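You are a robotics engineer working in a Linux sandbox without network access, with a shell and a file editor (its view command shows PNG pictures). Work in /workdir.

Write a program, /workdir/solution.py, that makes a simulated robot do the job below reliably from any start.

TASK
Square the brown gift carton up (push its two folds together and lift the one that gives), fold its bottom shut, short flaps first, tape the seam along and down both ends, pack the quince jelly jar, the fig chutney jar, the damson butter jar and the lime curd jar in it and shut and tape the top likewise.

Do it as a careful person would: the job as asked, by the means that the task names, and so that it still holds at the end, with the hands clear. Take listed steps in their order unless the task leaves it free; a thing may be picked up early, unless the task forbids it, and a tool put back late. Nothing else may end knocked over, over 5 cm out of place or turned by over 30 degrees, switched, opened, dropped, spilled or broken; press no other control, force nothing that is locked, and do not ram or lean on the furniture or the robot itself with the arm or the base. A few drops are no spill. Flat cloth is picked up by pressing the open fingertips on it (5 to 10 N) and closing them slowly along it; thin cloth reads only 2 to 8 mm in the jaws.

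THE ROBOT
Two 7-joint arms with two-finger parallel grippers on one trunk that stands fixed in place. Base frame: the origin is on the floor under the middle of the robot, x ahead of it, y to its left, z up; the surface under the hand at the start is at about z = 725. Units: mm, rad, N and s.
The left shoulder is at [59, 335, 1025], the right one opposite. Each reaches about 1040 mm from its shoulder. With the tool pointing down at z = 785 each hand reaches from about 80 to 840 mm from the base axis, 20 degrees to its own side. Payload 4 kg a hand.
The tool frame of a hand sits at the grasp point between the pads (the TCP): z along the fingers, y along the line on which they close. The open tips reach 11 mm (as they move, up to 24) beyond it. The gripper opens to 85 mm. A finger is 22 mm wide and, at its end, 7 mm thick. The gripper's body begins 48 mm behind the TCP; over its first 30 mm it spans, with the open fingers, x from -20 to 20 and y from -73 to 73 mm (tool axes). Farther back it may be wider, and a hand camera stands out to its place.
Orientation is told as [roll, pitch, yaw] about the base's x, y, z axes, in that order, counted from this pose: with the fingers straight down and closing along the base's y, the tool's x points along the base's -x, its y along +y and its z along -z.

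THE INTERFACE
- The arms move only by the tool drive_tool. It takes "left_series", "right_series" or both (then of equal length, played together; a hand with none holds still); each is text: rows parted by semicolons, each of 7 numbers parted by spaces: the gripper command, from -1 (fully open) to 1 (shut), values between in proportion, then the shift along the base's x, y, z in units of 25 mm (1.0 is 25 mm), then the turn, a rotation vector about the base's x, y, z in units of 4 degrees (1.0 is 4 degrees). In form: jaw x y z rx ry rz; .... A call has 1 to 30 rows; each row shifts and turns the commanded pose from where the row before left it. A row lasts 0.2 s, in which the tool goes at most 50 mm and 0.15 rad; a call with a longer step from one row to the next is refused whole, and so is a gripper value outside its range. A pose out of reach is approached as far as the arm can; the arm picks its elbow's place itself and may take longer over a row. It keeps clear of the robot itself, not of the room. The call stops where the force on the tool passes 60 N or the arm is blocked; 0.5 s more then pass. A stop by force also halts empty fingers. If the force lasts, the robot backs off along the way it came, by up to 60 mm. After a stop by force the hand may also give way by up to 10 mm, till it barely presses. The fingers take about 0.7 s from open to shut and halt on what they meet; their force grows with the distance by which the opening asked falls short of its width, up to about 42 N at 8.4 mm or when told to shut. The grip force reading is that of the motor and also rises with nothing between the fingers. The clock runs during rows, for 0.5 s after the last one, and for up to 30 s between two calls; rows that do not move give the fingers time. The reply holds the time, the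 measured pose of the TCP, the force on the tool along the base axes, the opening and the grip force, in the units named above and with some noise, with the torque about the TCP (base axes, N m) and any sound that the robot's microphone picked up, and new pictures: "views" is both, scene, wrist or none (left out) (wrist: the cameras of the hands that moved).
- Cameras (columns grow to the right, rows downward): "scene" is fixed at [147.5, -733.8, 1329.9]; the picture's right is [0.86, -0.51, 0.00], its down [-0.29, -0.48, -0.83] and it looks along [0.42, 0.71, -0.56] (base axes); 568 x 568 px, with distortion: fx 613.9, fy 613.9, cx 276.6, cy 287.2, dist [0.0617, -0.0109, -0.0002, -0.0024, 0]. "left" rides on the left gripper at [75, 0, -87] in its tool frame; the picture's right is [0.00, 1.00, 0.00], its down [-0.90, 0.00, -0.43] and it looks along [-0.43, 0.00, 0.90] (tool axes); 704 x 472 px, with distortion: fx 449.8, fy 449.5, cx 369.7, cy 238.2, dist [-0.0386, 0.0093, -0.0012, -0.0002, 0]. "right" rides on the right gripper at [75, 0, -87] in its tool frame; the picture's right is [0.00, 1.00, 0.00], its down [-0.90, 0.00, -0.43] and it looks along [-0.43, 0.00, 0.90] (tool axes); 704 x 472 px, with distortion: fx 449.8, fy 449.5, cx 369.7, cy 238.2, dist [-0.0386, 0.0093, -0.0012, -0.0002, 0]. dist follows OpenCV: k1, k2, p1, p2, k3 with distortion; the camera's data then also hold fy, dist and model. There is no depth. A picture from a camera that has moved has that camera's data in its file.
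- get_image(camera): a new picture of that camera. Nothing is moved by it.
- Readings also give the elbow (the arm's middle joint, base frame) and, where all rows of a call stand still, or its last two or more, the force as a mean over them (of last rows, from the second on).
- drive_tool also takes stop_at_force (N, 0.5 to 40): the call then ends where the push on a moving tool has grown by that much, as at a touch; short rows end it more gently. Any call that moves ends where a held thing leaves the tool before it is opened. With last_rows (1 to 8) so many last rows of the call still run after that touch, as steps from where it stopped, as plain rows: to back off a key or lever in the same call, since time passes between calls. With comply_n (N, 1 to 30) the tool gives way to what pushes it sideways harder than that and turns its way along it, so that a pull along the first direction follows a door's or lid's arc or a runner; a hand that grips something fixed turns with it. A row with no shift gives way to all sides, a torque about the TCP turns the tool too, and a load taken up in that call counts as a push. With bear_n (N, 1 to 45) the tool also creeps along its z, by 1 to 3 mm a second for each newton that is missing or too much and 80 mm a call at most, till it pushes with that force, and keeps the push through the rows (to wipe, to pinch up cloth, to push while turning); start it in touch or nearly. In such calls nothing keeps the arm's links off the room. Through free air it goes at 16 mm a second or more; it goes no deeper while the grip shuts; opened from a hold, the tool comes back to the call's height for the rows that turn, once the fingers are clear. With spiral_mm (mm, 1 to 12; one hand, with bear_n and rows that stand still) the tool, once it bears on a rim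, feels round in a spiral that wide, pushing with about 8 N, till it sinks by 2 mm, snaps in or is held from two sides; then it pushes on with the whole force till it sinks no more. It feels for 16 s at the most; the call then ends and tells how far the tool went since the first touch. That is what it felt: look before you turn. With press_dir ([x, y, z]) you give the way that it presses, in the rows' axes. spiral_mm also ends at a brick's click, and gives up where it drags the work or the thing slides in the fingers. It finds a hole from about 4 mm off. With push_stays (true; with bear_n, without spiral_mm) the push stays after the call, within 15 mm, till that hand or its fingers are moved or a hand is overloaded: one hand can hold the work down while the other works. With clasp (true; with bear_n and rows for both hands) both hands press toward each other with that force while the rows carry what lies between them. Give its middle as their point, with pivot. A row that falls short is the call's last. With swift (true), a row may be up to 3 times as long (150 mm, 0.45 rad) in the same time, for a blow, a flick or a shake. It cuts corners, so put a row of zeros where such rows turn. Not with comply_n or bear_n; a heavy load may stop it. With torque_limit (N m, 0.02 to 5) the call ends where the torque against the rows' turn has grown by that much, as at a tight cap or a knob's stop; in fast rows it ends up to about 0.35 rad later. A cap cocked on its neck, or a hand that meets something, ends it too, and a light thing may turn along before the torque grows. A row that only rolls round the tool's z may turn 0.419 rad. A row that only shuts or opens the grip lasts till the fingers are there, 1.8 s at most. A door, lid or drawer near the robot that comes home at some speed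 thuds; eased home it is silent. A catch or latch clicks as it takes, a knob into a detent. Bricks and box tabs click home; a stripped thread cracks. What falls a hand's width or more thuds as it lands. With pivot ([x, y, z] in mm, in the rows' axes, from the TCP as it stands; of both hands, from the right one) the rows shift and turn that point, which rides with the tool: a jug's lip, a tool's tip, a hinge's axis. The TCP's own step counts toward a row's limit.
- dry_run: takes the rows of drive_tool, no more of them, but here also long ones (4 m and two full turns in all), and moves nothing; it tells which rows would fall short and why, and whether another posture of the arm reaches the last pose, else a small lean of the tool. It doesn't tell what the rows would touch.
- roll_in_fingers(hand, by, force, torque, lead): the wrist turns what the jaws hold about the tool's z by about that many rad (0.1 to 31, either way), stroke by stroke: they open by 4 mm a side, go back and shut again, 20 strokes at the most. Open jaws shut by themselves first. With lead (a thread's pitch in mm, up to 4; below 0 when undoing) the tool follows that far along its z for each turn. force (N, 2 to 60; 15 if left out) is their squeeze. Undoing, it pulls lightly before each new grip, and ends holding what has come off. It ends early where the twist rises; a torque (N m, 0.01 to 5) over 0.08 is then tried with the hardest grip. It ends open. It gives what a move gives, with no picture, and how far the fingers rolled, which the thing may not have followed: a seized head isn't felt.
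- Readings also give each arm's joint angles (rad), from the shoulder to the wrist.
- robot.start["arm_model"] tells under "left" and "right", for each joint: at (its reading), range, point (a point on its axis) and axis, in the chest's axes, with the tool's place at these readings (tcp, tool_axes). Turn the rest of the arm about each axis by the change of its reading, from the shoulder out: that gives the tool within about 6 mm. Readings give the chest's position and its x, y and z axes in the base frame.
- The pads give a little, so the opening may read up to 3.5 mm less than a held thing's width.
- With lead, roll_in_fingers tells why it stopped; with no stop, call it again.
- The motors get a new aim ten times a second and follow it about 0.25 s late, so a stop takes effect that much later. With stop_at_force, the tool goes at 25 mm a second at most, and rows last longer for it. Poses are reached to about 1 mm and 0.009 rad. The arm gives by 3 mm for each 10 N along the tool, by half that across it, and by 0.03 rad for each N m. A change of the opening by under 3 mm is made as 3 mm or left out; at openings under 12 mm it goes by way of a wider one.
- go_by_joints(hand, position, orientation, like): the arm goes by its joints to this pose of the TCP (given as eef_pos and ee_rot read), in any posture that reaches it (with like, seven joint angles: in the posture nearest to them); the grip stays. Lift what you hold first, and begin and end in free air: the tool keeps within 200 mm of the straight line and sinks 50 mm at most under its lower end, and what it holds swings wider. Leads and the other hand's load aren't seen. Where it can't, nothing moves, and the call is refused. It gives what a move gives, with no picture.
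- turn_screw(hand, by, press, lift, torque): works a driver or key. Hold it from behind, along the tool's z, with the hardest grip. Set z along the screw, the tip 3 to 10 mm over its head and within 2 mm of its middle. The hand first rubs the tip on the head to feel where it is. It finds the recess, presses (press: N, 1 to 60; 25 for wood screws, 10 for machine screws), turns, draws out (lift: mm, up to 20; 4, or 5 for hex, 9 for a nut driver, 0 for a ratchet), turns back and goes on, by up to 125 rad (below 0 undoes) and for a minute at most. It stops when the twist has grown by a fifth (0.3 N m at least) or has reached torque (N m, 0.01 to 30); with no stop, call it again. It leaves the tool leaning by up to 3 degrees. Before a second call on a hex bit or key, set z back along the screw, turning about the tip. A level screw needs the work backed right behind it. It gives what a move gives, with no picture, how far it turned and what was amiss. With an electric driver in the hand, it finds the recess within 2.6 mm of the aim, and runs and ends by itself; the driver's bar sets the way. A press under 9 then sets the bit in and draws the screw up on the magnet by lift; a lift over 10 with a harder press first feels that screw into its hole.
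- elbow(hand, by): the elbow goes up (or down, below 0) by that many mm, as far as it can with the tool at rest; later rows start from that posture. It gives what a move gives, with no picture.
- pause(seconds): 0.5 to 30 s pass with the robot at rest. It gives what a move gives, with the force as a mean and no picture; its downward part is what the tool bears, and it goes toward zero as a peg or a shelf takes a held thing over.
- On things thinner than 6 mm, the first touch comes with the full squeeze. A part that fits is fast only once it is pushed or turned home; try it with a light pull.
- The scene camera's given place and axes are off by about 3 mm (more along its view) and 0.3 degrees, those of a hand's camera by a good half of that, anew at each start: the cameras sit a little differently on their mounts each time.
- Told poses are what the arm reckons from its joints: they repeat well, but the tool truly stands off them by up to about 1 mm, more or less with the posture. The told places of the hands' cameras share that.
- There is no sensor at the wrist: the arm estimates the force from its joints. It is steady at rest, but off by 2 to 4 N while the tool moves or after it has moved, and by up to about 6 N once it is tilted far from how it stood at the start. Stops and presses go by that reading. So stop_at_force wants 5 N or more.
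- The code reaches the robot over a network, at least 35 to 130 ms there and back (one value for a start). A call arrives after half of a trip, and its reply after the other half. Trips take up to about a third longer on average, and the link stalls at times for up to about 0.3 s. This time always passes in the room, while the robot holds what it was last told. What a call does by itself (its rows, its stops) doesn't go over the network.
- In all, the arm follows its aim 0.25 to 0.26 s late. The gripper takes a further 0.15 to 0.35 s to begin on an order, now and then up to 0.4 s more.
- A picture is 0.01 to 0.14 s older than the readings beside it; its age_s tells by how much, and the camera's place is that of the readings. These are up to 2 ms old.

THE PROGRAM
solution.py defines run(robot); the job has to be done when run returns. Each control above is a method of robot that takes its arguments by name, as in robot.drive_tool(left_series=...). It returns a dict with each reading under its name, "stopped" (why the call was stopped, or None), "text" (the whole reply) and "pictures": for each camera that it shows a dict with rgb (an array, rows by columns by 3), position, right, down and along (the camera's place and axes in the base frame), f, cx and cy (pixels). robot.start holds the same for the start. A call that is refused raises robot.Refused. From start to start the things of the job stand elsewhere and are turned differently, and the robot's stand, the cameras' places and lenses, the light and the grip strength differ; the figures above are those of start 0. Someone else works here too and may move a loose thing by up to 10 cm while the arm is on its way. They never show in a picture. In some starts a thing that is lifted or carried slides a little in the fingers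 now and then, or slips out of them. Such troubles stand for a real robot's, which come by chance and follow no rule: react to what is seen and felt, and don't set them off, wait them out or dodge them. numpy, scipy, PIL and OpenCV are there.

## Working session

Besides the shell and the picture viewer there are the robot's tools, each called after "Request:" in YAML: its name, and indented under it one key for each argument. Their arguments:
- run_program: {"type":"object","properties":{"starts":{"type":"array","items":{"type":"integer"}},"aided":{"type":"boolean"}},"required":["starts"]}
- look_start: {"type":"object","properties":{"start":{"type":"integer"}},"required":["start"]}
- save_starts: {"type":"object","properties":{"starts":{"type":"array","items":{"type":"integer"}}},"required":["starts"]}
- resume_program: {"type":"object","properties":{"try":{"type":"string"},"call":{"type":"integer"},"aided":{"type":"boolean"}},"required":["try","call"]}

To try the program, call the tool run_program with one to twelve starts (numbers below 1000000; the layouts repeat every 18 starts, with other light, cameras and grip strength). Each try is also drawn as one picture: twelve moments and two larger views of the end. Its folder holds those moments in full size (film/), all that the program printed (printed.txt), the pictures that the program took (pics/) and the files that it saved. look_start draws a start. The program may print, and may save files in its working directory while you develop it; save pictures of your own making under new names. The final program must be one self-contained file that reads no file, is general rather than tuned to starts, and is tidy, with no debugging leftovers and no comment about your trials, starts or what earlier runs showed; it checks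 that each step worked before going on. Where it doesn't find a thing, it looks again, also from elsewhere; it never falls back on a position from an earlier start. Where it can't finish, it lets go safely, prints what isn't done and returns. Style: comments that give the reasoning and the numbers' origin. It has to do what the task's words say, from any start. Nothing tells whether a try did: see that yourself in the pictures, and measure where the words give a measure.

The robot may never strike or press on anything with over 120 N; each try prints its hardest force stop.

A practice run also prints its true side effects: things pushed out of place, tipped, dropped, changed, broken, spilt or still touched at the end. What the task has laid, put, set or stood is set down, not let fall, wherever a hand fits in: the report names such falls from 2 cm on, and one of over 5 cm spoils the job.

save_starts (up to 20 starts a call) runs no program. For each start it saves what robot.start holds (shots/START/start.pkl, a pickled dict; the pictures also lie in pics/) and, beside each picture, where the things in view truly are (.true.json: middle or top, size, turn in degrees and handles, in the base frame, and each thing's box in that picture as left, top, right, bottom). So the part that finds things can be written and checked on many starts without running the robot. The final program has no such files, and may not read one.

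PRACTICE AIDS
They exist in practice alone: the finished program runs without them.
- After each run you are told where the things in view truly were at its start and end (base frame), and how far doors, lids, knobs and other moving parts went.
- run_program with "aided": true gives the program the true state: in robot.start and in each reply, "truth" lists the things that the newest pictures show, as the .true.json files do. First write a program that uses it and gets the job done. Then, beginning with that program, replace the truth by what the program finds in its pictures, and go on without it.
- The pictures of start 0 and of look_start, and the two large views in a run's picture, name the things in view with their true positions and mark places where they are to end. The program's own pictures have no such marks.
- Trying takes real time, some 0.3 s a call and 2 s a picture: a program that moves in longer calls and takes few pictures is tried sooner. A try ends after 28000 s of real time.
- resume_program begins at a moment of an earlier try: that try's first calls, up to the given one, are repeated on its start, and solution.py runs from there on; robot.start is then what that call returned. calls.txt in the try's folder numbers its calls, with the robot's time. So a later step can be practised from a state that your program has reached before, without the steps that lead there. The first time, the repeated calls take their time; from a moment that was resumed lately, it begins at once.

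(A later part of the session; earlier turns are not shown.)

```bash
cd /workdir; cat src/b_things.py src/c_vision.py
```

```text
# ---------------------------------------------------------------- the things, as measured

TABLE = 725.0
# The carton. Its frame has x along the seam, away from the robot; sizes run from crease to
# crease in the middle of the board.
BOARD = 3.5
HALF_LENGTH, HALF_WIDTH, WALL, FLAP = 97.0, 72.0, 96.0, 71.0
CREASES = {"bottom": TABLE + 167, "top": TABLE + 98}  # height of the end that is being shut
# Lying flat it has x along its creases, toward the top flaps, and its short wall on the left.
FLAT_LONG, FLAT_SHORT, HALF_TUBE = 190.0, 140.0, 119.5
HALF_FLAT = (FLAT_LONG + FLAT_SHORT) / 2
# The jars, with the hue of each lid in degrees.
JARS = {"quince jelly": 55, "fig chutney": 280, "damson butter": 212, "lime curd": 110}
# Where each jar goes in the carton, and the hand's yaw: a diamond leaves the fingers room
# beside every jar, and the hand's camera looks outward over the nearest wall.
PACKING = {"quince jelly": (0, -37, 270), "fig chutney": (0, 37, 90),
           "damson butter": (46, 0, 0), "lime curd": (-46, 0, 180)}
JAR_RADIUS, LID_HEIGHT = 25.0, TABLE + 66
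TRAY_RIM = np.array([(x * a, y * b, 0) for x, y in ((1, 1), (-1, 1), (-1, -1), (1, -1))
                     for a, b in ((95, 88), (83, 100))[::x * y]], float)
# The tape gun lies on its side. Its frame has x from the handle to the head and z upward.
GUN_HEIGHT = TABLE + 29
HUB, HUB_RADIUS = vec(35, 10, 27), 35.0  # top of the red hub in the tape roll
HANDLE = (-153, -20, -28, -6)  # from and to in x, and in y
# Discs (x, y, radius) that cover its outline.
GUN_DISCS = ((35, 10, 52), (110, -15, 25), (141, -51, 18), (-35, -10, 25), (-90, -17, 15), (-142, -17, 15))
ROLLER = vec(141.3, -51, 0)
HEEL = ROLLER - 29 * UP  # the end of the roller that lies on the table
# The hand's pose in that frame: as near the head as the fingers fit, and slanted, since the
# pads then touch a longer piece of the handle and hold a third more torque.
Hold = namedtuple("Hold", "point axes")
HOLD = Hold(vec(-50, -18, 0), turn(EY, 20) @ yawed(180))


def slid(along, across, sag):
    """The hold after the gun has slid in the fingers and its head has sagged by an angle."""
    return Hold(HOLD.point - (along, across, 0), turn(EY, -sag) @ HOLD.axes)

# ---------------------------------------------------------------- finding things in pictures
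#
# A thing is a list of flat faces, and a "shade" is a picture in which it is lighter than what
# lies around it. Its silhouette is first searched for coarsely, then fitted to the edges.

def project(view, points):
    """Pixels (column, row) of points of any array shape, with OpenCV's lens model."""
    x, y, depth = np.moveaxis((points - view["position"])
                              @ np.transpose([view["right"], view["down"], view["along"]]), -1, 0)
    x, y = (np.clip(v / np.maximum(depth, 1), -1.5, 1.5) for v in (x, y))
    k1, k2, p1, p2, k3 = view["dist"]
    r2 = x * x + y * y
    radial = 1 + r2 * (k1 + r2 * (k2 + r2 * k3))
    return np.stack([view["cx"] + view["f"] * (x * radial + 2 * p1 * x * y + p2 * (r2 + 2 * x * x)),
                     view["cy"] + view["fy"] * (y * radial + 2 * p2 * x * y + p1 * (r2 + 2 * y * y))], -1)


def sample(image, pixels):
    """The image at a grid of pixels, NaN outside of it."""
    return cv2.remap(image, pixels.astype(np.float32), None, cv2.INTER_LINEAR, borderValue=(np.nan,) * 3)


def colours(view):
    """Hue (degrees), saturation and value (0 to 1), with the grain smoothed away."""
    rgb = cv2.GaussianBlur(view["rgb"].astype(np.float32) / 255, (0, 0), 1.0)
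    return cv2.split(cv2.cvtColor(rgb, cv2.COLOR_RGB2HSV))


def ramp(values, low, high):
    return np.clip((values - low) / (high - low), 0, 1)


def board_shade(view):
    """Board is 8 degrees yellower than the wood of table and floor, and half again as light as
    the table. Each makes a step of about 1, whatever the exposure and the colour cast."""
    hue, saturation, value = colours(view)
    tray = ramp(hue, 41, 45) * ramp(saturation, 0.48, 0.56)
    brown = ramp(saturation, 0.05, 0.12) * ramp(hue, 80, 64) * (1 - tray)
    return brown * (4 * ramp(hue, 15, 47) + 2 * np.log(np.maximum(value, 0.15) / 0.15))


def hue_shade(view, wanted, within):
    hue, saturation, _ = colours(view)
    return 2 * ramp(np.abs(wrap(hue - wanted)), within * 1.3, within * 0.7) * ramp(saturation, 0.1, 0.25)


def lid_shade(view, name):
    if name != "quince jelly":
        return hue_shade(view, JARS[name], 28)
    # This lid is yellow like the tray, but lighter and with more blue in it. Its
    # lettering and then its white label (20 mm wide) are wiped out of the shade.
    hue, saturation, value = colours(view)
    yellow_or_white = np.maximum(ramp(np.abs(hue - JARS[name]), 20, 12), ramp(saturation, 0.15, 0.08))
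    shade = yellow_or_white * 2 * np.log(np.maximum(value ** 2 * (1 - saturation), 0.1) / 0.1)
    pixels_per_mm = view["f"] * view["along"][2] / (LID_HEIGHT - view["position"][2])
    for operation, width in ((cv2.MORPH_CLOSE, 5), (cv2.MORPH_OPEN, 28)):
        brush = cv2.getStructuringElement(cv2.MORPH_ELLIPSE, (int(width * pixels_per_mm) | 1,) * 2)
        shade = cv2.morphologyEx(shade, operation, brush)
    return shade


def rectangle(x0, x1, y0, y1, z=0.0):
    return np.array([(x0, y0, z), (x1, y0, z), (x1, y1, z), (x0, y1, z)], float)


def disc(centre, radius):
    return np.array([centre + radius * vec(cos(a), sin(a), 0) for a in range(0, 360, 15)])


def placed(faces, x, y, z, yaw):
    return [face @ turn(UP, yaw).T + (x, y, z) for face in faces]


def filled(polygons, shape):
    mask = np.zeros(shape, np.uint8)
    for polygon in polygons:
        cv2.fillPoly(mask, [np.round(polygon * 16).astype(np.int32)], 1, shift=4)
    return mask


def slopes(image):
    image = cv2.GaussianBlur(image, (0, 0), 1.0)
    return [cv2.Sobel(image, cv2.CV_32F, *order, scale=1 / 8) for order in ((1, 0), (0, 1))]


def search(view, shade, faces, z, yaws):
    """Yields the (x, y, yaw) at which the shade falls off best across the silhouette of the faces."""
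    camera, along = vec(*view["position"]), vec(*view["along"])
    distance = (z - camera[2]) / along[2]
    middle, pitch = camera + distance * along, distance / 170  # a cell is under 3 pixels wide
    cells = np.moveaxis(np.mgrid[-140:141, -140:141][::-1], 0, -1) * pitch
    ground = np.dstack([middle[:2] + cells, np.full(cells.shape[:2], z)])
    fall = np.nan_to_num(slopes(sample(shade, project(view, ground))))
    fall /= np.sqrt((fall ** 2).sum(0) + 0.15 ** 2)  # no edge counts for more than a fair one
    matches = []
    for yaw in yaws:
        shadows = [(face - camera)[:, :2] * (z - camera[2]) / (face - camera)[:, 2:] + (camera - middle)[:2]
                   for face in placed(faces, *middle, yaw)]
        half = int(max(np.abs(shadow).max() for shadow in shadows) / pitch) + 5
        outline = slopes(filled([s / pitch + half for s in shadows], (2 * half + 1,) * 2).astype(np.float32))
        matches.append(sum(cv2.filter2D(f, -1, o, borderType=cv2.BORDER_CONSTANT) for f, o in zip(fall, outline)))
    best, best_yaw = np.max(matches, axis=0), np.argmax(matches, axis=0)
    for _ in range(4):
        cell = np.unravel_index(best.argmax(), best.shape)
        yield (*ground[cell][:2], yaws[best_yaw[cell]])
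        best[np.linalg.norm(cells - cells[cell], axis=2) < 30] = -np.inf


def fit(view, shade, model, guess, slack, reach=12, spacing=4, within=2, keep=lambda points: True):
    """Adjust the numbers that model turns into faces till the silhouette lies on the edges.

    Each number is held to its guess within about its slack. Edges are sought within reach
    pixels, at points spacing mm apart. Returns the numbers, and the share of those points
    that end within so many pixels of an edge.
    """
    # One more number is the pixels by which blur makes the thing look larger all round.
    guess, slack = vec(*guess, 0), vec(*slack, 1)
    numbers = guess
    # The points round each face, as weights of its corners.
    weights = []
    for face in model(*guess[:-1]):
        corners = np.eye(len(face))
        lengths = np.linalg.norm(np.roll(face, -1, 0) - face, axis=1)
        weights.append(np.vstack([np.linspace(a, b, 2 * int(length / spacing + 1) + 1)[1::2]
                                  for a, b, length in zip(corners, np.roll(corners, -1, 0), lengths)]))

    def rim(numbers):
        return np.vstack([w @ face for w, face in zip(weights, model(*numbers[:-1]))])

    for reach in (reach, reach * 0.6, reach * 0.3 + 1, within + 1):
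        polygons = [project(view, face) for face in model(*numbers[:-1])]
        normals = []
        for w, polygon in zip(weights, polygons):
            sides = np.roll(polygon, -1, 0) - polygon
            sides = sides[np.argmax((w > 0) & (np.roll(w, -1, 1) > 0), axis=1)]
            normals.append(sides[:, ::-1] * (1, -1) * np.sign(cv2.contourArea(np.float32(polygon), True)))
        normals = np.vstack(normals)
        normals /= np.linalg.norm(normals, axis=1, keepdims=True) + 1e-9
        pixels = project(view, rim(numbers))
        covered = filled(polygons, shade.shape).astype(np.float32)
        outer = (sample(covered, (pixels + 2.5 * normals)[None])[0] < 0.5) & keep(rim(numbers))
        offsets = np.arange(-reach - 1.5, reach + 1.6, 0.5)
        across = sample(shade, pixels[:, None] + offsets[:, None] * normals[:, None])
        drop = cv2.GaussianBlur(np.nan_to_num(across[:, :-6] - across[:, 6:]), (7, 1), 1.5)
        offset, found = offsets[3:-3][drop.argmax(1)], outer & (drop.max(1) > 0.3)
        if found.sum() < 12:
            return numbers[:-1], 0.0

        def misses(trial):
            moved = ((project(view, rim(trial)) - pixels) * normals).sum(1)
            return (moved + trial[-1] - offset)[found]

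        for _ in range(3):  # Gauss-Newton steps, in which stray edges count less and less
            miss = misses(numbers)
            rates = np.transpose([misses(numbers + step) - miss for step in np.diag(slack * 0.01)]) / 0.01
            trust = 0.1 / (1 + (miss / (reach / 3)) ** 2)  # neighbouring points err alike
            numbers = numbers - slack * np.linalg.solve(rates.T * trust @ rates + np.eye(len(slack)),
                                                        rates.T * trust @ miss + (numbers - guess) / slack)
    return numbers[:-1], float(np.sum(np.abs(misses(numbers)) < within) / outer.sum())


def locate(view, shade, faces, z, yaws, least, plausible=lambda frame: True):
    """The frame of a rigid thing at height z, if at least this share of its outline is seen."""
    for guess in search(view, shade, faces, z, yaws):
        (x, y, yaw), share = fit(view, shade, lambda x, y, yaw: placed(faces, x, y, z, yaw), guess,
                                 (20, 20, 10), reach=8)
        LAST.append(round(share,2))#DEV
        if share > least and plausible(frame := Frame((x, y, z), wrap(yaw))):
            return frame
    return None


def find_flat(view):
    # The folds bulge 2 mm beyond their creases, and the flaps stop as far short of them.
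    faces = [rectangle(-x, x, -y, y, 2 * BOARD) for x, y in ((WALL / 2, HALF_FLAT + 2), (HALF_TUBE, HALF_FLAT - 2))]
    flat = locate(view, board_shade(view), faces, TABLE, range(-90, 90, 3), 0.6)
    if flat is None:
        return None

    def slot_darkness(side):
        """The slots between the upper flaps lie where the short wall meets the long one."""
        y = side * (HALF_FLAT - FLAT_SHORT)
        points = [[flat.at(x, y + dy, 2 * BOARD) for dy in range(-9, 10)] for x in range(-110, 111, 4)
                  if abs(x) > WALL / 2 + 5]
        value = sample(colours(view)[2], project(view, np.array(points)))
        return np.nanmean(np.median(value, axis=1) - value.min(axis=1))

    return flat if slot_darkness(1) > slot_darkness(-1) else Frame(flat.origin, wrap(flat.yaw + 180))


def find_tube(view):
    """The frame of the upper wall of the opened carton, with the angle of its sharp corners."""
    def faces(corner):
        """About the upper wall's middle; the left wall slopes down and outward."""
        top = rectangle(-HALF_TUBE, HALF_TUBE, -HALF_LENGTH, HALF_LENGTH)
        slope = 2 * HALF_WIDTH * vec(0, cos(corner), -sin(corner))
        return [top, np.vstack([top[2:], top[:1:-1] + slope])]

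    def height(corner):
        return TABLE + BOARD / 2 + 2 * HALF_WIDTH * sin(corner)

    shade = board_shade(view)
    tries = [fit(view, shade, lambda x, y, yaw, corner: placed(faces(corner), x, y, height(corner), yaw),
                 (*next(search(view, shade, faces(corner), height(corner), range(-30, 31, 3))), corner),
                 (20, 20, 10, 15)) for corner in (45, 55, 65, 75)]
    (x, y, yaw, corner), share = max(tries, key=lambda result: result[1])
    LAST.append(round(share,2))#DEV
    if share < 0.6:
        return None
    tube = Frame((x, y, height(corner)), yaw)
    tube.corner = corner
    return tube


def box_faces(skew, *flaps):
    """The upper end of a standing carton; flaps are the inward angles of far, left, near, right."""
    along, across = vec(HALF_LENGTH, 0, 0), HALF_WIDTH * vec(sin(skew), cos(skew), 0)
    faces, sides = [], ((along, across), (across, -along), (-along, -across), (-across, along))
    for (crease, half), angle in zip(sides, flaps):
        outward = unit(np.cross(half, UP))
        half = half - 2 * unit(half)  # the slots between the flaps
        foot = crease + outward * BOARD / 2
        end = crease + (FLAP * UP + BOARD / 2 * outward) @ turn(np.cross(outward, UP), -angle)
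        faces.append(np.array([foot - half, foot + half, end + half, end - half]))
    along, across = along + BOARD / 2 * unit(along), across + BOARD / 2 * unit(across)
    return faces + [np.array([along + across, across - along, -along - across, along - across])]


# The flaps as they stand at each stage of the work, having sprung back.
UPRIGHT, SPREAD, AJAR, CLOSED = (0, 0, 0, 0), (0, -36, 0, -36), (88, 52, 88, 52), (90, 90, 90, 90)
STAGES = (UPRIGHT, SPREAD, AJAR, CLOSED, (55, 0, 55, 0), (55, -36, 55, -36), (75, 0, 75, 50), (75, -36, 75, 50))


def find_box(view, end, stages, held=None):
    """The frame of a standing carton's upper end, with its flaps' angles and their nearest stage.

    Under the left hand only its far half shows; held is then where it was seen last.
    """
    shade, z, tries = board_shade(view), CREASES[end], []
    for stage, skew in product(stages, (-3, 7)):  # it springs back from square by up to 10 degrees
        place = ((*held.origin[:2], held.yaw) if held
                 else next(search(view, shade, box_faces(skew, *stage), z, range(-42, 43, 3))))
        # Flaps that were never bent stand within 2 degrees; bent ones spring back less alike.
        slack = (20, 20, 10, 4, *(1 if angle in (0, 90) else 8 for angle in stage))
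        tries.append((*fit(view, shade, lambda x, y, yaw, *shape: placed(box_faces(*shape), x, y, z, yaw),
                           (*place, skew, *stage), slack, reach=36 if held else 16,
                           keep=lambda points: points[:, 0] > (place[0] - 20 if held else 0)), stage))
    (x, y, yaw, skew, *flaps), share, stage = max(tries, key=lambda result: result[1])
    LAST.append(([round(t[1],2) for t in tries],np.round([skew,*flaps]).astype(int).tolist()))#DEV
    if share < 0.55:
        return None
    box = Frame((x, y, z), yaw)
    box.stage, box.flaps = stage, flaps
    return box


def find_gun(view):
    faces = [disc(HUB, HUB_RADIUS), *(rectangle(*HANDLE, z) for z in (-12, 12))]
    red = hue_shade(view, 3, 13)
    return locate(view, red, faces, GUN_HEIGHT, range(0, 360, 4), 0.55,
                  lambda gun: np.mean(sample(red, project(view, disc(gun.at(*HUB), 22)[None])) > 1) > 0.4)


def find_slide(view, position, axes):
    """How far the gun has slid and sagged in a hand at this pose, as slid takes it."""
    def hub(*slide):
        hold = slid(*slide)
        return [position + (disc(HUB, HUB_RADIUS) - hold.point) @ hold.axes @ axes.T]

    # The hub is 40 mm from the camera, so a degree of sag moves its rim by 10 pixels.
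    shade = hue_shade(view, 3, 13) * ramp(colours(view)[2], 0.25, 0.4)
    slide, share = fit(view, shade, hub, (0, 0, 2), (20, 3, 10), reach=120, spacing=1, within=5)
    LAST.append(round(share,2))#DEV
    return slide if share > 0.5 else None


def find_tape(view, box, side):
    """The taped shares of one end wall's upper 35 mm and of the seam's half on that side."""
    def taped(points):
        """Tape has half the blue of the board beside it, and up to 0.85 of it where it glares."""
        rows = np.array([[box.at(x, y, z) for y in (-48, -9, 9, 48)] for x, z in points])
        blue = 1 - sample(colours(view)[1], project(view, rows))
        LAST.append(np.round(np.max(blue[:, 1:3].max(1) / blue[:, ::3].mean(1)),2))#DEV
        return np.mean(blue[:, 1:3].max(1) < 0.9 * blue[:, ::3].mean(1))

    return (taped([(side * (HALF_LENGTH + BOARD / 2), -z) for z in range(12, 35, 2)]),
            taped([(side * x, BOARD / 2) for x in range(0, 86, 5)]))


def find_jar(view, name):
    hue, saturation, _ = colours(view)

    def is_lid(lid):
        """A ring of the lid's colour round a white label; in bright light the colour is pale."""
        ring, label = project(view, np.array([disc(lid.origin, 21), disc(lid.origin, 7)]))[:, None]
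        return (np.mean(np.abs(wrap(sample(hue, ring) - JARS[name])) < 22) > 0.6
                and np.mean(sample(saturation, ring)) > max(0.07, 1.6 * np.median(sample(saturation, label))))

    faces = [disc(vec(0, 0, z), JAR_RADIUS) for z in (-1, -9)]
    return locate(view, lid_shade(view, name), faces, LID_HEIGHT, [0], 0.5, is_lid)


def find_tray(view):
    tray = locate(view, hue_shade(view, 53, 14), [TRAY_RIM], TABLE + 12, range(0, 180, 3), 0.55)
    if tray:
        tray.outline = np.vstack([np.linspace(tray.at(*a), tray.at(*b), 12)[:, :2]
                                  for a, b in zip(TRAY_RIM, np.roll(TRAY_RIM, 1, 0))])
        tray.jars = {name: jar.origin for name in JARS if (jar := find_jar(view, name))}
    return tray
LAST=[]#DEV
```

```bash
cd /workdir; cat src/d_eyes.py src/f_run.py src/dev_truth.py
```

```text
# ---------------------------------------------------------------- looking

# Further viewpoints for a thing that is not where it was expected, as shifts of the camera.
DETOURS = (vec(0, 0, 90), vec(-70, -70, 90), vec(60, 70, 90), vec(60, -90, 60), vec(-70, 70, 60),
           vec(190, 0, 60), vec(100, -200, 60))


class Eyes:
    """Finds things with the hands' cameras, always ending on a view from straight above."""

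    def __init__(self, arms):
        self.arms = arms
        self.squint = {hand: np.zeros(2) for hand in HANDS}  # pixels that each camera is off by
        self.view = None

    def look(self, hand, camera_at, yaw, tilt):
        view = self.arms.look(hand, camera_at, yaw, tilt)
        self.view = dict(view, cx=view["cx"] + self.squint[hand][0], cy=view["cy"] + self.squint[hand][1])
        return self.view

    def above(self, what, find, near, height, hand="right", yaw=-90, tilt=25, aside=vec(0, 0, 0),
              detours=DETOURS):
        spot, detour, detours = near, None, list(detours)
        for _ in range(len(detours) + 4):
            camera_at = at_height(spot, height) + aside + (0 if detour is None else detour)
            camera_at[2] = min(camera_at[2], 1320)  # higher up the wrist cannot bend down enough
            found = find(self.look(hand, camera_at, yaw, tilt))
            if found is None:
                if not detours:
                    break
                spot, detour = near, detours.pop(0)
            elif detour is None and flat_distance(found.origin, spot) < 40:
                return found
            else:
                spot, detour = found.origin, None
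        raise Trouble(f"{what} is not to be seen")

    def calibrate(self, near):
        """The right camera's mount is off by some 2 mm and 0.2 degrees. Seen from opposite
        sides the gun seems shifted opposite ways, and truly lies midway. Returns its frame."""
        self.arms.rest("right", -270)
        first = self.gun(near, yaw=-270)
        self.arms.rest("right", -90)
        second = self.gun(first.origin, yaw=-90)
        hubs = np.array([first.at(*HUB), second.at(*HUB)])
        if flat_distance(*hubs) < 16:  # any more, and it has been moved meanwhile
            self.squint["right"] += project(self.view, hubs[1]) - project(self.view, hubs.mean(0))
        return second

    def flat(self, near):
        return self.above("the flat carton", find_flat, near, 1270)

    def tube(self, near, detours=DETOURS):
        return self.above("the opened carton", find_tube, near, 1250, detours=detours)

    def box(self, near, end, stages, detours=DETOURS):
        return self.above(f"the carton's {end}", lambda view: find_box(view, end, stages),
                          near, CREASES[end] + 380, detours=detours)

    def held_box(self, box, end):
        """The left hand stands on the near half, so the camera keeps over the far half."""
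        return self.above(f"the carton's shut {end}", lambda view: find_box(view, end, [CLOSED], held=box),
                          box.origin, CREASES[end] + 270, aside=vec(60, 0, 0),
                          detours=(vec(15, -25, 50), vec(25, 15, -30)))

    def is_taped(self, box):
        """True if tape runs down both end walls and along the seam.

        Call it right after box: tape that glares in the slanted views is plain in that one.
        """
        from_above = self.view
        for side, yaw in ((1, -180), (-1, 0)):
            self.arms.rest("right", yaw)
            wall, seam = find_tape(self.look("right", box.at(side * 240, 0, 220), yaw, 0), box, side)
            if wall < 0.8 or max(seam, find_tape(from_above, box, side)[1]) < 0.8:
                return False
        return True

    def gun(self, near, height=1150, yaw=-180):
        return self.above("the tape gun", find_gun, near, height, yaw=yaw, tilt=15, aside=vec(25, 0, 0))

    def slide(self):
        """How the gun lies in the right hand."""
        for _ in range(2):
            self.arms.go("right", (None, None), rest=1, views="wrist")
            slide = find_slide(self.arms.reading["pictures"]["right"], *self.arms.pose("right"))
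            if slide is not None:
                return slide
        raise Trouble("the gun is not in the hand as it should be")

    def tray(self, near):
        return self.above("the tray", find_tray, near, 1200, hand="left", yaw=90, tilt=18)

    def jar(self, name, near, yaw):
        """Seen from where the hand hangs over it, ready to take it at this yaw."""
        return self.above(f"the {name} jar", lambda view: find_jar(view, name), near, 975,
                          hand="left", yaw=yaw, tilt=0, aside=yawed(yaw) @ CAMERA * vec(1, 1, 0),
                          detours=[detour + 110 * UP for detour in DETOURS])


def run(robot):
    job = Job(robot)
    steps = [("find the tray and the tape gun", job.survey),
             ("square the carton up", job.square_up),
             ("stand it bottom up", job.stand_up),
             ("shut and tape the bottom", partial(job.shut, "bottom")),
             ("turn the carton over", job.turn_over),
             ("spread its top flaps", job.spread_flaps),
             *((f"pack the {name} jar", partial(job.pack, name)) for name in JARS),
             ("shut and tape the top", partial(job.shut, "top"))]
    for number, (name, step) in enumerate(steps):
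        for _ in range(6):
            try:
                step()
                break
            except Trouble as trouble:
                print(f"{name}: {trouble}")
                job.let_go()
        else:
            print("Not done:", "; ".join(name for name, _ in steps[number:]))
            return
    with suppress(Trouble):
        job.rest(0, 0)
    print("The carton is packed, shut and taped.")

# ================= dev: logging =================
import pickle,time,sys
P_='brown gift carton'; SEEN={}
_look=Arms.look
def look(self,hand,camera_at,yaw,tilt):
    v=_look(self,hand,camera_at,yaw,tilt); v['truth']={t['name']:t for t in self.reading.get('truth') or []}; return v
Arms.look=look
def t_flat(v):
    c=v['truth'].get(P_)
    if c: f=Frame(at_height(c['centre'],TABLE),wrap(c['yaw']+90)); return Frame(f.at(0,-70),f.yaw)
def t_tube(v):
    T=v['truth']; t=T[P_+' back bottom flap']; H=vec(*t['pivot']); yaw=wrap(heading(t['axis'])+90,180)
    f=Frame(H,yaw); f=Frame(f.at(WALL/2,0),yaw); f.corner=np.degrees(np.arcsin(min(1,(H[2]-726.75)/144))); return f
def t_box(v,end,*a,**k):
    T=v['truth']; K=[f'{P_} {n} {end} flap' for n in('left','right','front','back')]
    P=[vec(*T[k]['pivot']) for k in K if k in T]
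    f,b=(T.get(k) for k in K[2:])
    C=(vec(*f['pivot'])+vec(*b['pivot']))/2; r=Frame(C,wrap(heading(f['axis']),180))
    if len(P)==4: r=Frame(at_height(np.mean(P,0),C[2]),wrap(heading(P[1]-P[0]),180))
    r.flaps=[T[k]['now'] if k in T else None for k in K]; return r
def t_gun(v):
    g=v['truth'].get('red tape gun')
    if g: return Frame(g['centre'],g['yaw'])
def t_jar(v,name):
    j=v['truth'].get(name+' jar')
    if j: return Frame(at_height(j['centre'],LID_HEIGHT),0)
TRUE=dict(find_flat=t_flat,find_tube=t_tube,find_box=t_box,find_gun=t_gun,find_jar=t_jar,find_tray=None,find_tape=None,find_slide=None)
_n=[0]; _last=[None]
def fmt(f): return str(f if f is None else np.round(f,2)) if not isinstance(f,Frame) else f"{np.round(f.origin,1).tolist()} {f.yaw:.1f} "+(f'corner {f.corner:.0f}' if hasattr(f,'corner') else '')
def hook(name):
    real=globals()[name]
    def f(v,*a,**k):
        if _last[0] is not v['rgb']:
            _last[0]=v['rgb']; _n[0]+=1; d=dict(v); d['rgb']=cv2.imencode('.png',v['rgb'][:,:,::-1])[1]; P=lambda x:(x.origin,x.yaw) if isinstance(x,Frame) else x
            pickle.dump((name,[P(x) for x in a],{n:P(x) for n,x in k.items()},d),open(f'look_{_n[0]:02d}.pkl','wb'))
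        try: t=TRUE[name](v,*a,**k)
        except (KeyError,TypeError): t=None
        n=len(LAST); r=real(v,*a,**k)
        log(f'#{_n[0]}',name,*[x for x in a if isinstance(x,(str,int))],fmt(r),*LAST[n:],f'ERR {np.round(r.origin-t.origin,1).tolist()} {wrap(r.yaw-t.yaw):.1f}' if t and r else 'true '+fmt(t) if t else ''); return r
    globals()[name]=f
def log(*a): print(*a,file=LOG,flush=True)
class Counted:
    def __init__(s,r,k): s.r=r; s.k=k; s.start=r.start; s.Refused=r.Refused; s.step=None
    def __getattr__(s,name):
        def call(**kw):
            fr=sys._getframe(1); where=''; top=''
            while fr:
                if isinstance(fr.f_locals.get('self'),Job): where=where or f'{fr.f_code.co_name}:{fr.f_lineno}'; top=(fr.f_code.co_name,fr.f_locals.get('end') or fr.f_locals.get('name'))
                fr=fr.f_back
            if top!=s.step: s.step=top; log('==',top,s.k)
            o=getattr(s.r,name)(**kw); s.k+=1
            i=lambda v:','.join(f'{x:.0f}' for x in v)
            extra=[l[:150] for l in o['text'].split('\n') if l and not l.startswith(('clock','left_','right_','chest','left joints allow','right joints allow','pictures','truth','taken','left joint','right joint'))]
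            hs=[h for h in HANDS if h+'_series' in kw or kw.get('hand')==h]
            if 'clock' in o: log(f"[{s.k}] {o['clock']:.0f} {where} "+' '.join(f"{h[0].upper()}{'*' if h in hs else ''}({i(o[h+'_eef_pos'])}) F{i(o[h+'_force'])} w{o[h+'_grip_width']:.1f}" for h in HANDS),f"Ty{o['right_wrist_torque'][1]}",*extra); print(s.k,where,*[i(np.degrees(o[h+'_joint angles'])) for h in HANDS],file=JL,flush=True)
            return o
        return call
def dev(robot,first=0):
    global LOG,JL
    LOG=open('log.txt','w'); JL=open('joints.txt','w')
    for n in TRUE: hook(n)
    return Counted(robot,first)
final_run=run
def run(robot): final_run(dev(robot))
```

```bash
cd /workdir; sed -n 1,330p src/e_steps.py
```

```text
# ---------------------------------------------------------------- the steps


def on_flap(box, outward, along, angle, axes):
    """Waypoint of shut fingers that fold a flap inward by angle, touching its outer face.

    The flap's crease lies toward outward from the box's middle. The fingers start near the
    flap's end and work toward its middle as it goes down, where it no longer slips off them.
    """
    crease = outward * (HALF_LENGTH if outward[0] else HALF_WIDTH) + along
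    up_flap = UP * cos(angle) - outward * sin(angle)
    face = UP * sin(angle) + outward * cos(angle)
    stand_off = BOARD / 2 + 11 * abs(axes[:, 0] @ face)  # an edge of the fingertips touches first
    point = crease + up_flap * (61 - 18 * sin(max(angle, 0))) + face * stand_off
    return box.waypoint(point, axes, tip(0), SHUT)


def shifted(waypoint, by):
    return (waypoint[0] + by, *waypoint[1:])


def holding_gun(part, at, axes, hold=HOLD):
    """The waypoint that brings a part of the gun to a point, with the gun turned to these axes."""
    return at + axes @ (hold.point - part), axes @ hold.axes


def rolled_up(gun, share, hold=HOLD):
    """The gun on its way from its side (share 0) to nearly upright (1), its heel on the table.

    Lifted flat, its head would twist it out of the pads; upright, they bear it squarely.
    The heel slides to where the handle rises clear of the carton and the wrist has room.
    """
    heel = gun.at(*HEEL)
    heel += share * (np.clip(heel, (540, -660, 0), (680, -490, np.inf)) - heel)
    axes = (turn(UP, gun.yaw + (-35 - gun.yaw) * share) @ turn(EY, 25 * share ** 2)
            @ turn(EX, 75 * share))
    return holding_gun(HEEL, heel + UP * 12 * np.hypot(*axes[2, :2]), axes, hold)


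def gun_route(gun):
    """From the heel's last touch to beside the station, within the reach of the wrist."""
    return [(rolled_up(gun, 1)[0] + 130 * UP, turn(UP, -30) @ turn(EY, 45) @ turn(EX, 90) @ HOLD.axes),
            (vec(500, -420, 1050), turn(EY, 65) @ turn(EX, 90) @ HOLD.axes)]


CLASP_DEPTH = 60  # below the box's upper end


def clasp(side, place, roll, slope, squeeze=4.5):
    """Waypoint of a hand whose fingers slope down at a long wall, one edge of their tips on it."""
    edge = 1 if slope >= 0 else -1
    spin = turn(EY, roll)
    point = vec(0, side * (73.3 - 0.85 * abs(sin(slope)) - squeeze), 11 * edge)
    return place.waypoint(spin @ point, spin @ leaning(side, 90 - slope, 90 * side), tip(edge, 50), 50)


def between(a, b, share):
    return Frame(a.origin + (b.origin - a.origin) * share, a.yaw + (b.yaw - a.yaw) * share)


def astride(box, angle, opening=50):
    """Waypoint of the left hand with the left long flap between its jaws. The outer finger
    folds the flap, so that in the end one finger stands on each long flap."""
    radius = 60 - 13 * sin(max(angle, 0))
    point = (-58, HALF_WIDTH - radius * sin(angle) + BOARD / 2 * cos(angle) - 25,
             radius * cos(angle) + BOARD / 2 * sin(angle))
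    return box.waypoint(point, turn(EY, -10) @ DOWN, tip(1, 50), opening)


class Job:
    """The steps. Each looks first at how things stand, so it can be tried again."""

    def __init__(self, robot):
        self.arms = Arms(robot)
        self.eyes = Eyes(self.arms)
        self.gun = self.tray = self.carton = None  # where each was last seen
        self.flat_place = self.station = None
        self.gun_place = None  # where the gun belongs, while it is away from there
        self.hold, self.no_slide = HOLD, None
        self.stages = [UPRIGHT]  # how the flaps of the carton's upper end may stand
        self.pushed = self.lifted = self.turned = False  # what has been begun with the carton
        self.put_down = None  # frees a hand of what it carries, should a step go wrong

    def rest(self, left, right):
        self.arms.rest("right", right)
        self.arms.rest("left", left)

    def let_go(self):
        """After trouble: set down what is carried, and lift both hands clear."""
        put_down, self.put_down = self.put_down, None
        if put_down:
            with suppress(Trouble):
                put_down()
        for hand in HANDS:
            with suppress(Trouble):
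                self.arms.grip(hand, min(OPEN, self.arms.width(hand) + 15))
                if self.arms.aim[hand][0][2] < 1000:
                    self.arms.withdraw(hand, 50)
                    self.arms.go(hand, (at_height(self.arms.aim[hand][0], 1040), None))

    def survey(self):
        """Find the tray and the gun, and choose the working places between them."""
        self.rest(90, -270)
        self.tray = self.eyes.tray(vec(500, 110, 0))
        self.gun = self.eyes.calibrate(vec(480, -520, 0))
        # Within this patch both arms reach the folds, and the left one the lying tube's flap.
        places = [Frame((x, y, TABLE), 0) for x in range(490, 551, 5) for y in range(-310, -99, 3)]
        self.flat_place = max(places, key=lambda place: min(self.room_for_flat(place), 20)
                              - 0.05 * flat_distance(place.origin, (500, -215))).origin
        # The hands need some 45 mm beside each long wall.
        beside_gun, beside_tray = self.gun.at(*HUB)[1] + 52 + 125, self.tray.outline[:, 1].min() - 115
        self.station = vec(465, min(max(-200, beside_gun), beside_tray), TABLE)
        self.carton = Frame(self.flat_place, 0)

    def room_for_flat(self, flat):
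        """The least gap between the things around and the flat carton with a hand at each fold."""
        tall = [(*jar[:2], JAR_RADIUS) for jar in self.tray.jars.values()]
        tall += [(*self.gun.at(x, y)[:2], radius) for x, y, radius in GUN_DISCS]
        every = tall + [(x, y, 0) for x, y in self.tray.outline]

        def gap(discs, half_size):
            discs = np.array(discs)
            beyond = np.abs((discs[:, :2] - flat.origin[:2]) @ flat.axes[:2, :2]) - half_size
            return np.min(np.linalg.norm(np.maximum(beyond, 0), axis=1)
                          + np.minimum(beyond.max(axis=1), 0) - discs[:, 2])

        # The carton itself, the fingertips, and the fingers' wider links above them.
        return min(gap(every, (HALF_TUBE, HALF_FLAT)), gap(every, (10, HALF_FLAT + 31)),
                   gap(tall, (47, HALF_FLAT + 44)))

    # ---- squaring up

    def square_up(self):
        if self.pushed:
            with suppress(Trouble):  # the try before may have opened it after all
                return self.look_at_tube(detours=())
        self.line_up()
        self.push_folds()
        self.look_at_tube()

    def look_at_tube(self, detours=DETOURS):
        self.rest(90, -90)
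        self.carton = self.eyes.tube(self.carton.origin, detours)
        return self.carton

    def line_up(self):
        """Slide the flat carton to where each hand has one of its folds on its own side."""
        for _ in range(7):
            self.rest(90, -90)
            flat = self.carton = self.eyes.flat(self.carton.origin)
            miss = flat_distance(self.flat_place, flat.origin)
            if abs(flat.yaw) < 6 and (miss < 5 or miss < 20 and self.room_for_flat(flat) > 5):
                return
            self.slide(flat)
        raise Trouble("the flat carton does not slide into place")

    def slide(self, flat):
        """Two fingertips pressed on the carton drag it: they grip it better than the table does."""
        arms = self.arms
        swing = np.clip(-flat.yaw, -48, 48)
        start = Frame(flat.origin, -swing / 2)
        across = flat.axes.T @ start.axes[:, 1]
        spread = 1 / max(abs(across[0]) / (HALF_TUBE - 22), abs(across[1]) / (HALF_FLAT - 25))

        def finger(side, place, height):
            return place.waypoint((0, side * spread, height), leaning(side, 15, 90 * side), tip(-1), SHUT)

        arms.both(finger, [(start, 200), (start, 30)])
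        arms.both(finger, [(start, 14)], step=5, rest=2)
        for hand in HANDS:
            if arms.press(hand, 7, depth=14, unloaded=arms.force(hand)[2]) < 4:
                raise Trouble("the fingers do not feel the flat carton")
        depth = {SIDE[hand]: arms.aim[hand][0][2] - finger(SIDE[hand], start, 0)[0][2] for hand in HANDS}
        # Lying far askew, it first goes to the middle, so that its corners swing clear.
        askew = abs(flat.yaw) > 35
        goal = vec(455, *self.flat_place[1:]) if abs(flat.yaw) > 48 else self.flat_place
        stages = [(Frame(flat.origin + (goal - flat.origin) * min(1, t * (2 if askew else 1)),
                         start.yaw + swing * (max(0, 2 * t - 1) if askew else t)),)
                  for t in np.linspace(0, 1, 9)[1:]]
        arms.both(lambda side, place: finger(side, place, depth[side]), stages, step=10, swing=0.06)
        arms.both(finger, [(*stages[-1], 200)])
        self.carton = Frame(goal, flat.yaw + swing)

    def push_folds(self):
        """Push the two folds together, lift the one that gives, and bend the creases well over."""
        arms, flat = self.arms, self.carton
        height = {1: 0.0, -1: 0.0}

        def at_fold(side, inward, lift):
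            point = (0, side * (HALF_FLAT - inward), height[side] + lift[side < 0])
            return flat.waypoint(point, leaning(side, 6, 90 * side), tip(1), SHUT)

        def above_table(hand, edge):
            p, axes = arms.pose(hand)
            return (p + axes @ tip(edge))[2] - TABLE

        # The folds are 7 mm thick, so each hand feels for the table to get its height right.
        arms.both(at_fold, [(-7, (200, 200)), (-7, (30, 30))])
        arms.both(at_fold, [(-7, (12, 12))], step=6)
        arms.both(at_fold, [(-7, (0.5, 0.5))], step=3, rest=2)
        table = {SIDE[hand]: above_table(hand, -1) for hand in HANDS}
        if max(table.values()) > 3:
            raise Trouble("a finger came down on something beside the fold")
        # The left fold is met at its middle, the right one a little higher, so the left gives.
        wanted = {1: table[1] + 3.5, -1: table[-1] + 5.4}
        height.update(wanted)
        for _ in range(3):
            arms.both(at_fold, [(-3, (0, 0))], rest=1)
            errors = {SIDE[hand]: wanted[SIDE[hand]] - above_table(hand, 1) for hand in HANDS}
            if max(map(abs, errors.values())) < 0.4:
                break
            for side in errors:
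                height[side] += 0.7 * errors[side]
        arms.both(at_fold, [(6, (0, 0))], step=2, rest=2)
        height.update(wanted)
        flat_span, self.pushed = arms.span(), True
        # The arms give about 1 mm a newton, and the fold gives at 15 to 30 N. It then opens by
        # the 20 degrees that these heights allow, which brings the hands 7 mm nearer.
        lifting = [(6, (20, 0)), (12, (20, 0)), (16, (32, 8))]
        arms.both(at_fold, lifting, step=2, rest=2)
        for inward in (20, 24, 28, 32):
            arms.both(at_fold, [(inward, (44, 16))], step=3, rest=2)
            if arms.span() < flat_span - 5:
                break

        def opened(side, corner, rise, left_lean, right_lean, squeeze):
            """The lower crease stays on the table, the short wall beside it rises by rise, and
            the corners at the fingers are open by corner."""
            wall, slope = (FLAT_LONG, corner - rise) if side > 0 else (FLAT_SHORT, rise)
            lean = left_lean if side > 0 else right_lean
            point = (0, HALF_FLAT - FLAT_LONG + side * (wall * cos(slope) - squeeze),
                     max(4 + wall * sin(slope), table[side] + 1.5 + 22 * sin(lean)))
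            return flat.waypoint(point, leaning(side, lean, 90 * side), tip(1), SHUT)

        stages = np.array([(40, 21, 12, 12, 9), (60, 33, 18, 18, 2), (90, 53, 25, 25, -2),
                           (110, 66, 35, 35, -2), (125, 78, 40, 40, -2), (100, 75, 32, 32, -2),
                           (80, 72, 28, 22, -2), (60, 58, 25, 15, -2), (45, 45, 25, 15, -8)], float)
        arms.both(opened, stages[:1], step=8, rest=1)
        if arms.span() > flat_span - 8:
            arms.both(at_fold, [*lifting[::-1], (6, (0, 0)), (-7, (0, 0))], step=5)
            raise Trouble("neither fold gives")
        for before, stage in zip(stages, stages[1:]):
            arms.both(opened, np.linspace(before, stage, 5)[1:], step=8, rest=1)
        arms.move(**{hand: [(arms.aim[hand][0] + flat.axes @ vec(0, SIDE[hand] * out, up), None)
                            for out, up in ((22, 25), (40, 220))] for hand in HANDS})

    def stand_up(self):
        """Take the lying tube by a bottom flap, bend it square, and stand it bottom up."""
        arms = self.arms
        if self.lifted:
            with suppress(Trouble):  # it may have come to stand after all
                return self.look_at_box("bottom", detours=())
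        tube = self.look_at_tube()
        arms.rest("right", -90)
        # The level hand comes from the left front: straight from the front is the robot's trunk.
        axes = turn(UP, -45) @ turn(EY, -90) @ turn(UP, 90) @ DOWN
        pinch = vec(-WALL / 2 - 45, -10, 0)
        take = tube.waypoint(pinch, axes, opening=60)
        back = tube.axes @ vec(-60, 0, 0)
        # Between level and upright the hand swings 35 degrees to the left. The straight way leads
        # through the stretched wrist, from which it may come out wound up to its stop.
        halfway = turn(UP, 35) @ turn(EY, 45) @ axes
        arms.go("left", (vec(470, -120, 1040), halfway, 60), shifted(take, back + 140 * UP), shifted(take, back))
        if arms.go("left", take, stop_at_force=15) or not 2 < arms.grip("left", SHUT) < 6:
            raise Trouble("the left hand missed the flap")

        def upright(crease, yaw):
            """The pinched flap straight up, the middle of its crease at this point."""
            return Frame(crease, yaw).waypoint(turn(EY, 90) @ (pinch + WALL / 2 * EX), turn(EY, 90) @ axes)

        def set_down():
            down = upright(at_height(self.station, CREASES["bottom"]) + HALF_WIDTH * EY, 90)
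            arms.go("left", shifted(down, 75 * UP), shifted(down, 25 * UP), carrying=["left"])
            arms.go("left", shifted(down, -1 * UP), step=4, stop_at_force=12)
            arms.grip("left", 40)
            arms.shift("left", -60 * down[1][:, 2] + 30 * UP)
            self.carton = Frame(self.station, 0)

        def let_wall_go():
            arms.grip("right", 40)
            arms.withdraw("right", 80)
            arms.go("right", (REST["right"] + vec(0, -50, 20), yawed(-90)))

        # It hangs clear of the jars and the gun, with its far wall in the left hand.
        crease = vec(530, -230, CREASES["bottom"] + 75)
        self.lifted = True
        arms.go("left", (at_height(take[0], 1000), None), (vec(470, -210, 1060), halfway),
                upright(crease + 30 * UP, 35), upright(crease, 0), carrying=["left"])

        def near_wall(corner):
            point = crease + vec(-FLAT_SHORT * sin(corner) - BOARD, FLAT_SHORT * cos(corner) - 60, 45)
            return point, leaning(-1, 30, -90)

        # The creases spring back by some 50 degrees, so they are bent that far beyond square.
        self.put_down = lambda: (let_wall_go(), set_down())
        corner = tube.corner - 4
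        point, slant = near_wall(corner)
        arms.go("right", (point - 80 * slant[:, 2], slant, 55))
        arms.go("right", (point, slant), step=15)
        if not 2 < arms.grip("right", SHUT) < 6:
            raise Trouble("the right hand missed the flap")
        arms.go("right", *map(near_wall, np.linspace(corner, 137, 9)[1:]), step=15, carrying=HANDS)
        arms.wait(3)
        arms.go("right", *map(near_wall, np.linspace(137, 92, 6)[1:]), step=15, carrying=HANDS)
        let_wall_go()
        self.put_down = None
        set_down()
        self.look_at_box("bottom")

    def look_at_box(self, end, left=0, detours=DETOURS):
        self.rest(left, -90)
        self.carton = self.eyes.box(self.carton.origin, end, self.stages, detours)
        return self.carton

    def box_at_station(self, end, left=0):
        """Look at the standing carton. Only near the station do the hands reach all round it,
        so from anywhere else they slide it back there."""
        for _ in range(3):
            box = self.look_at_box(end, left=left)
            if flat_distance(box.origin, self.station) < 30 and abs(box.yaw) < 10:
                return box
            self.rest(90, -90)
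            start = self.clasp_box()
            goal = Frame(at_height(self.station, start.origin[2]), 0)
            self.arms.both(clasp, [(between(start, goal, t), 0, 45) for t in np.linspace(0, 1, 6)], step=8)
            self.arms.both(clasp, [(goal, 0, 45, -60), (Frame(goal.at(0, 0, 220), 0), 0, 45, -80)])
            self.carton = goal
        raise Trouble("the carton does not slide to its station")
```

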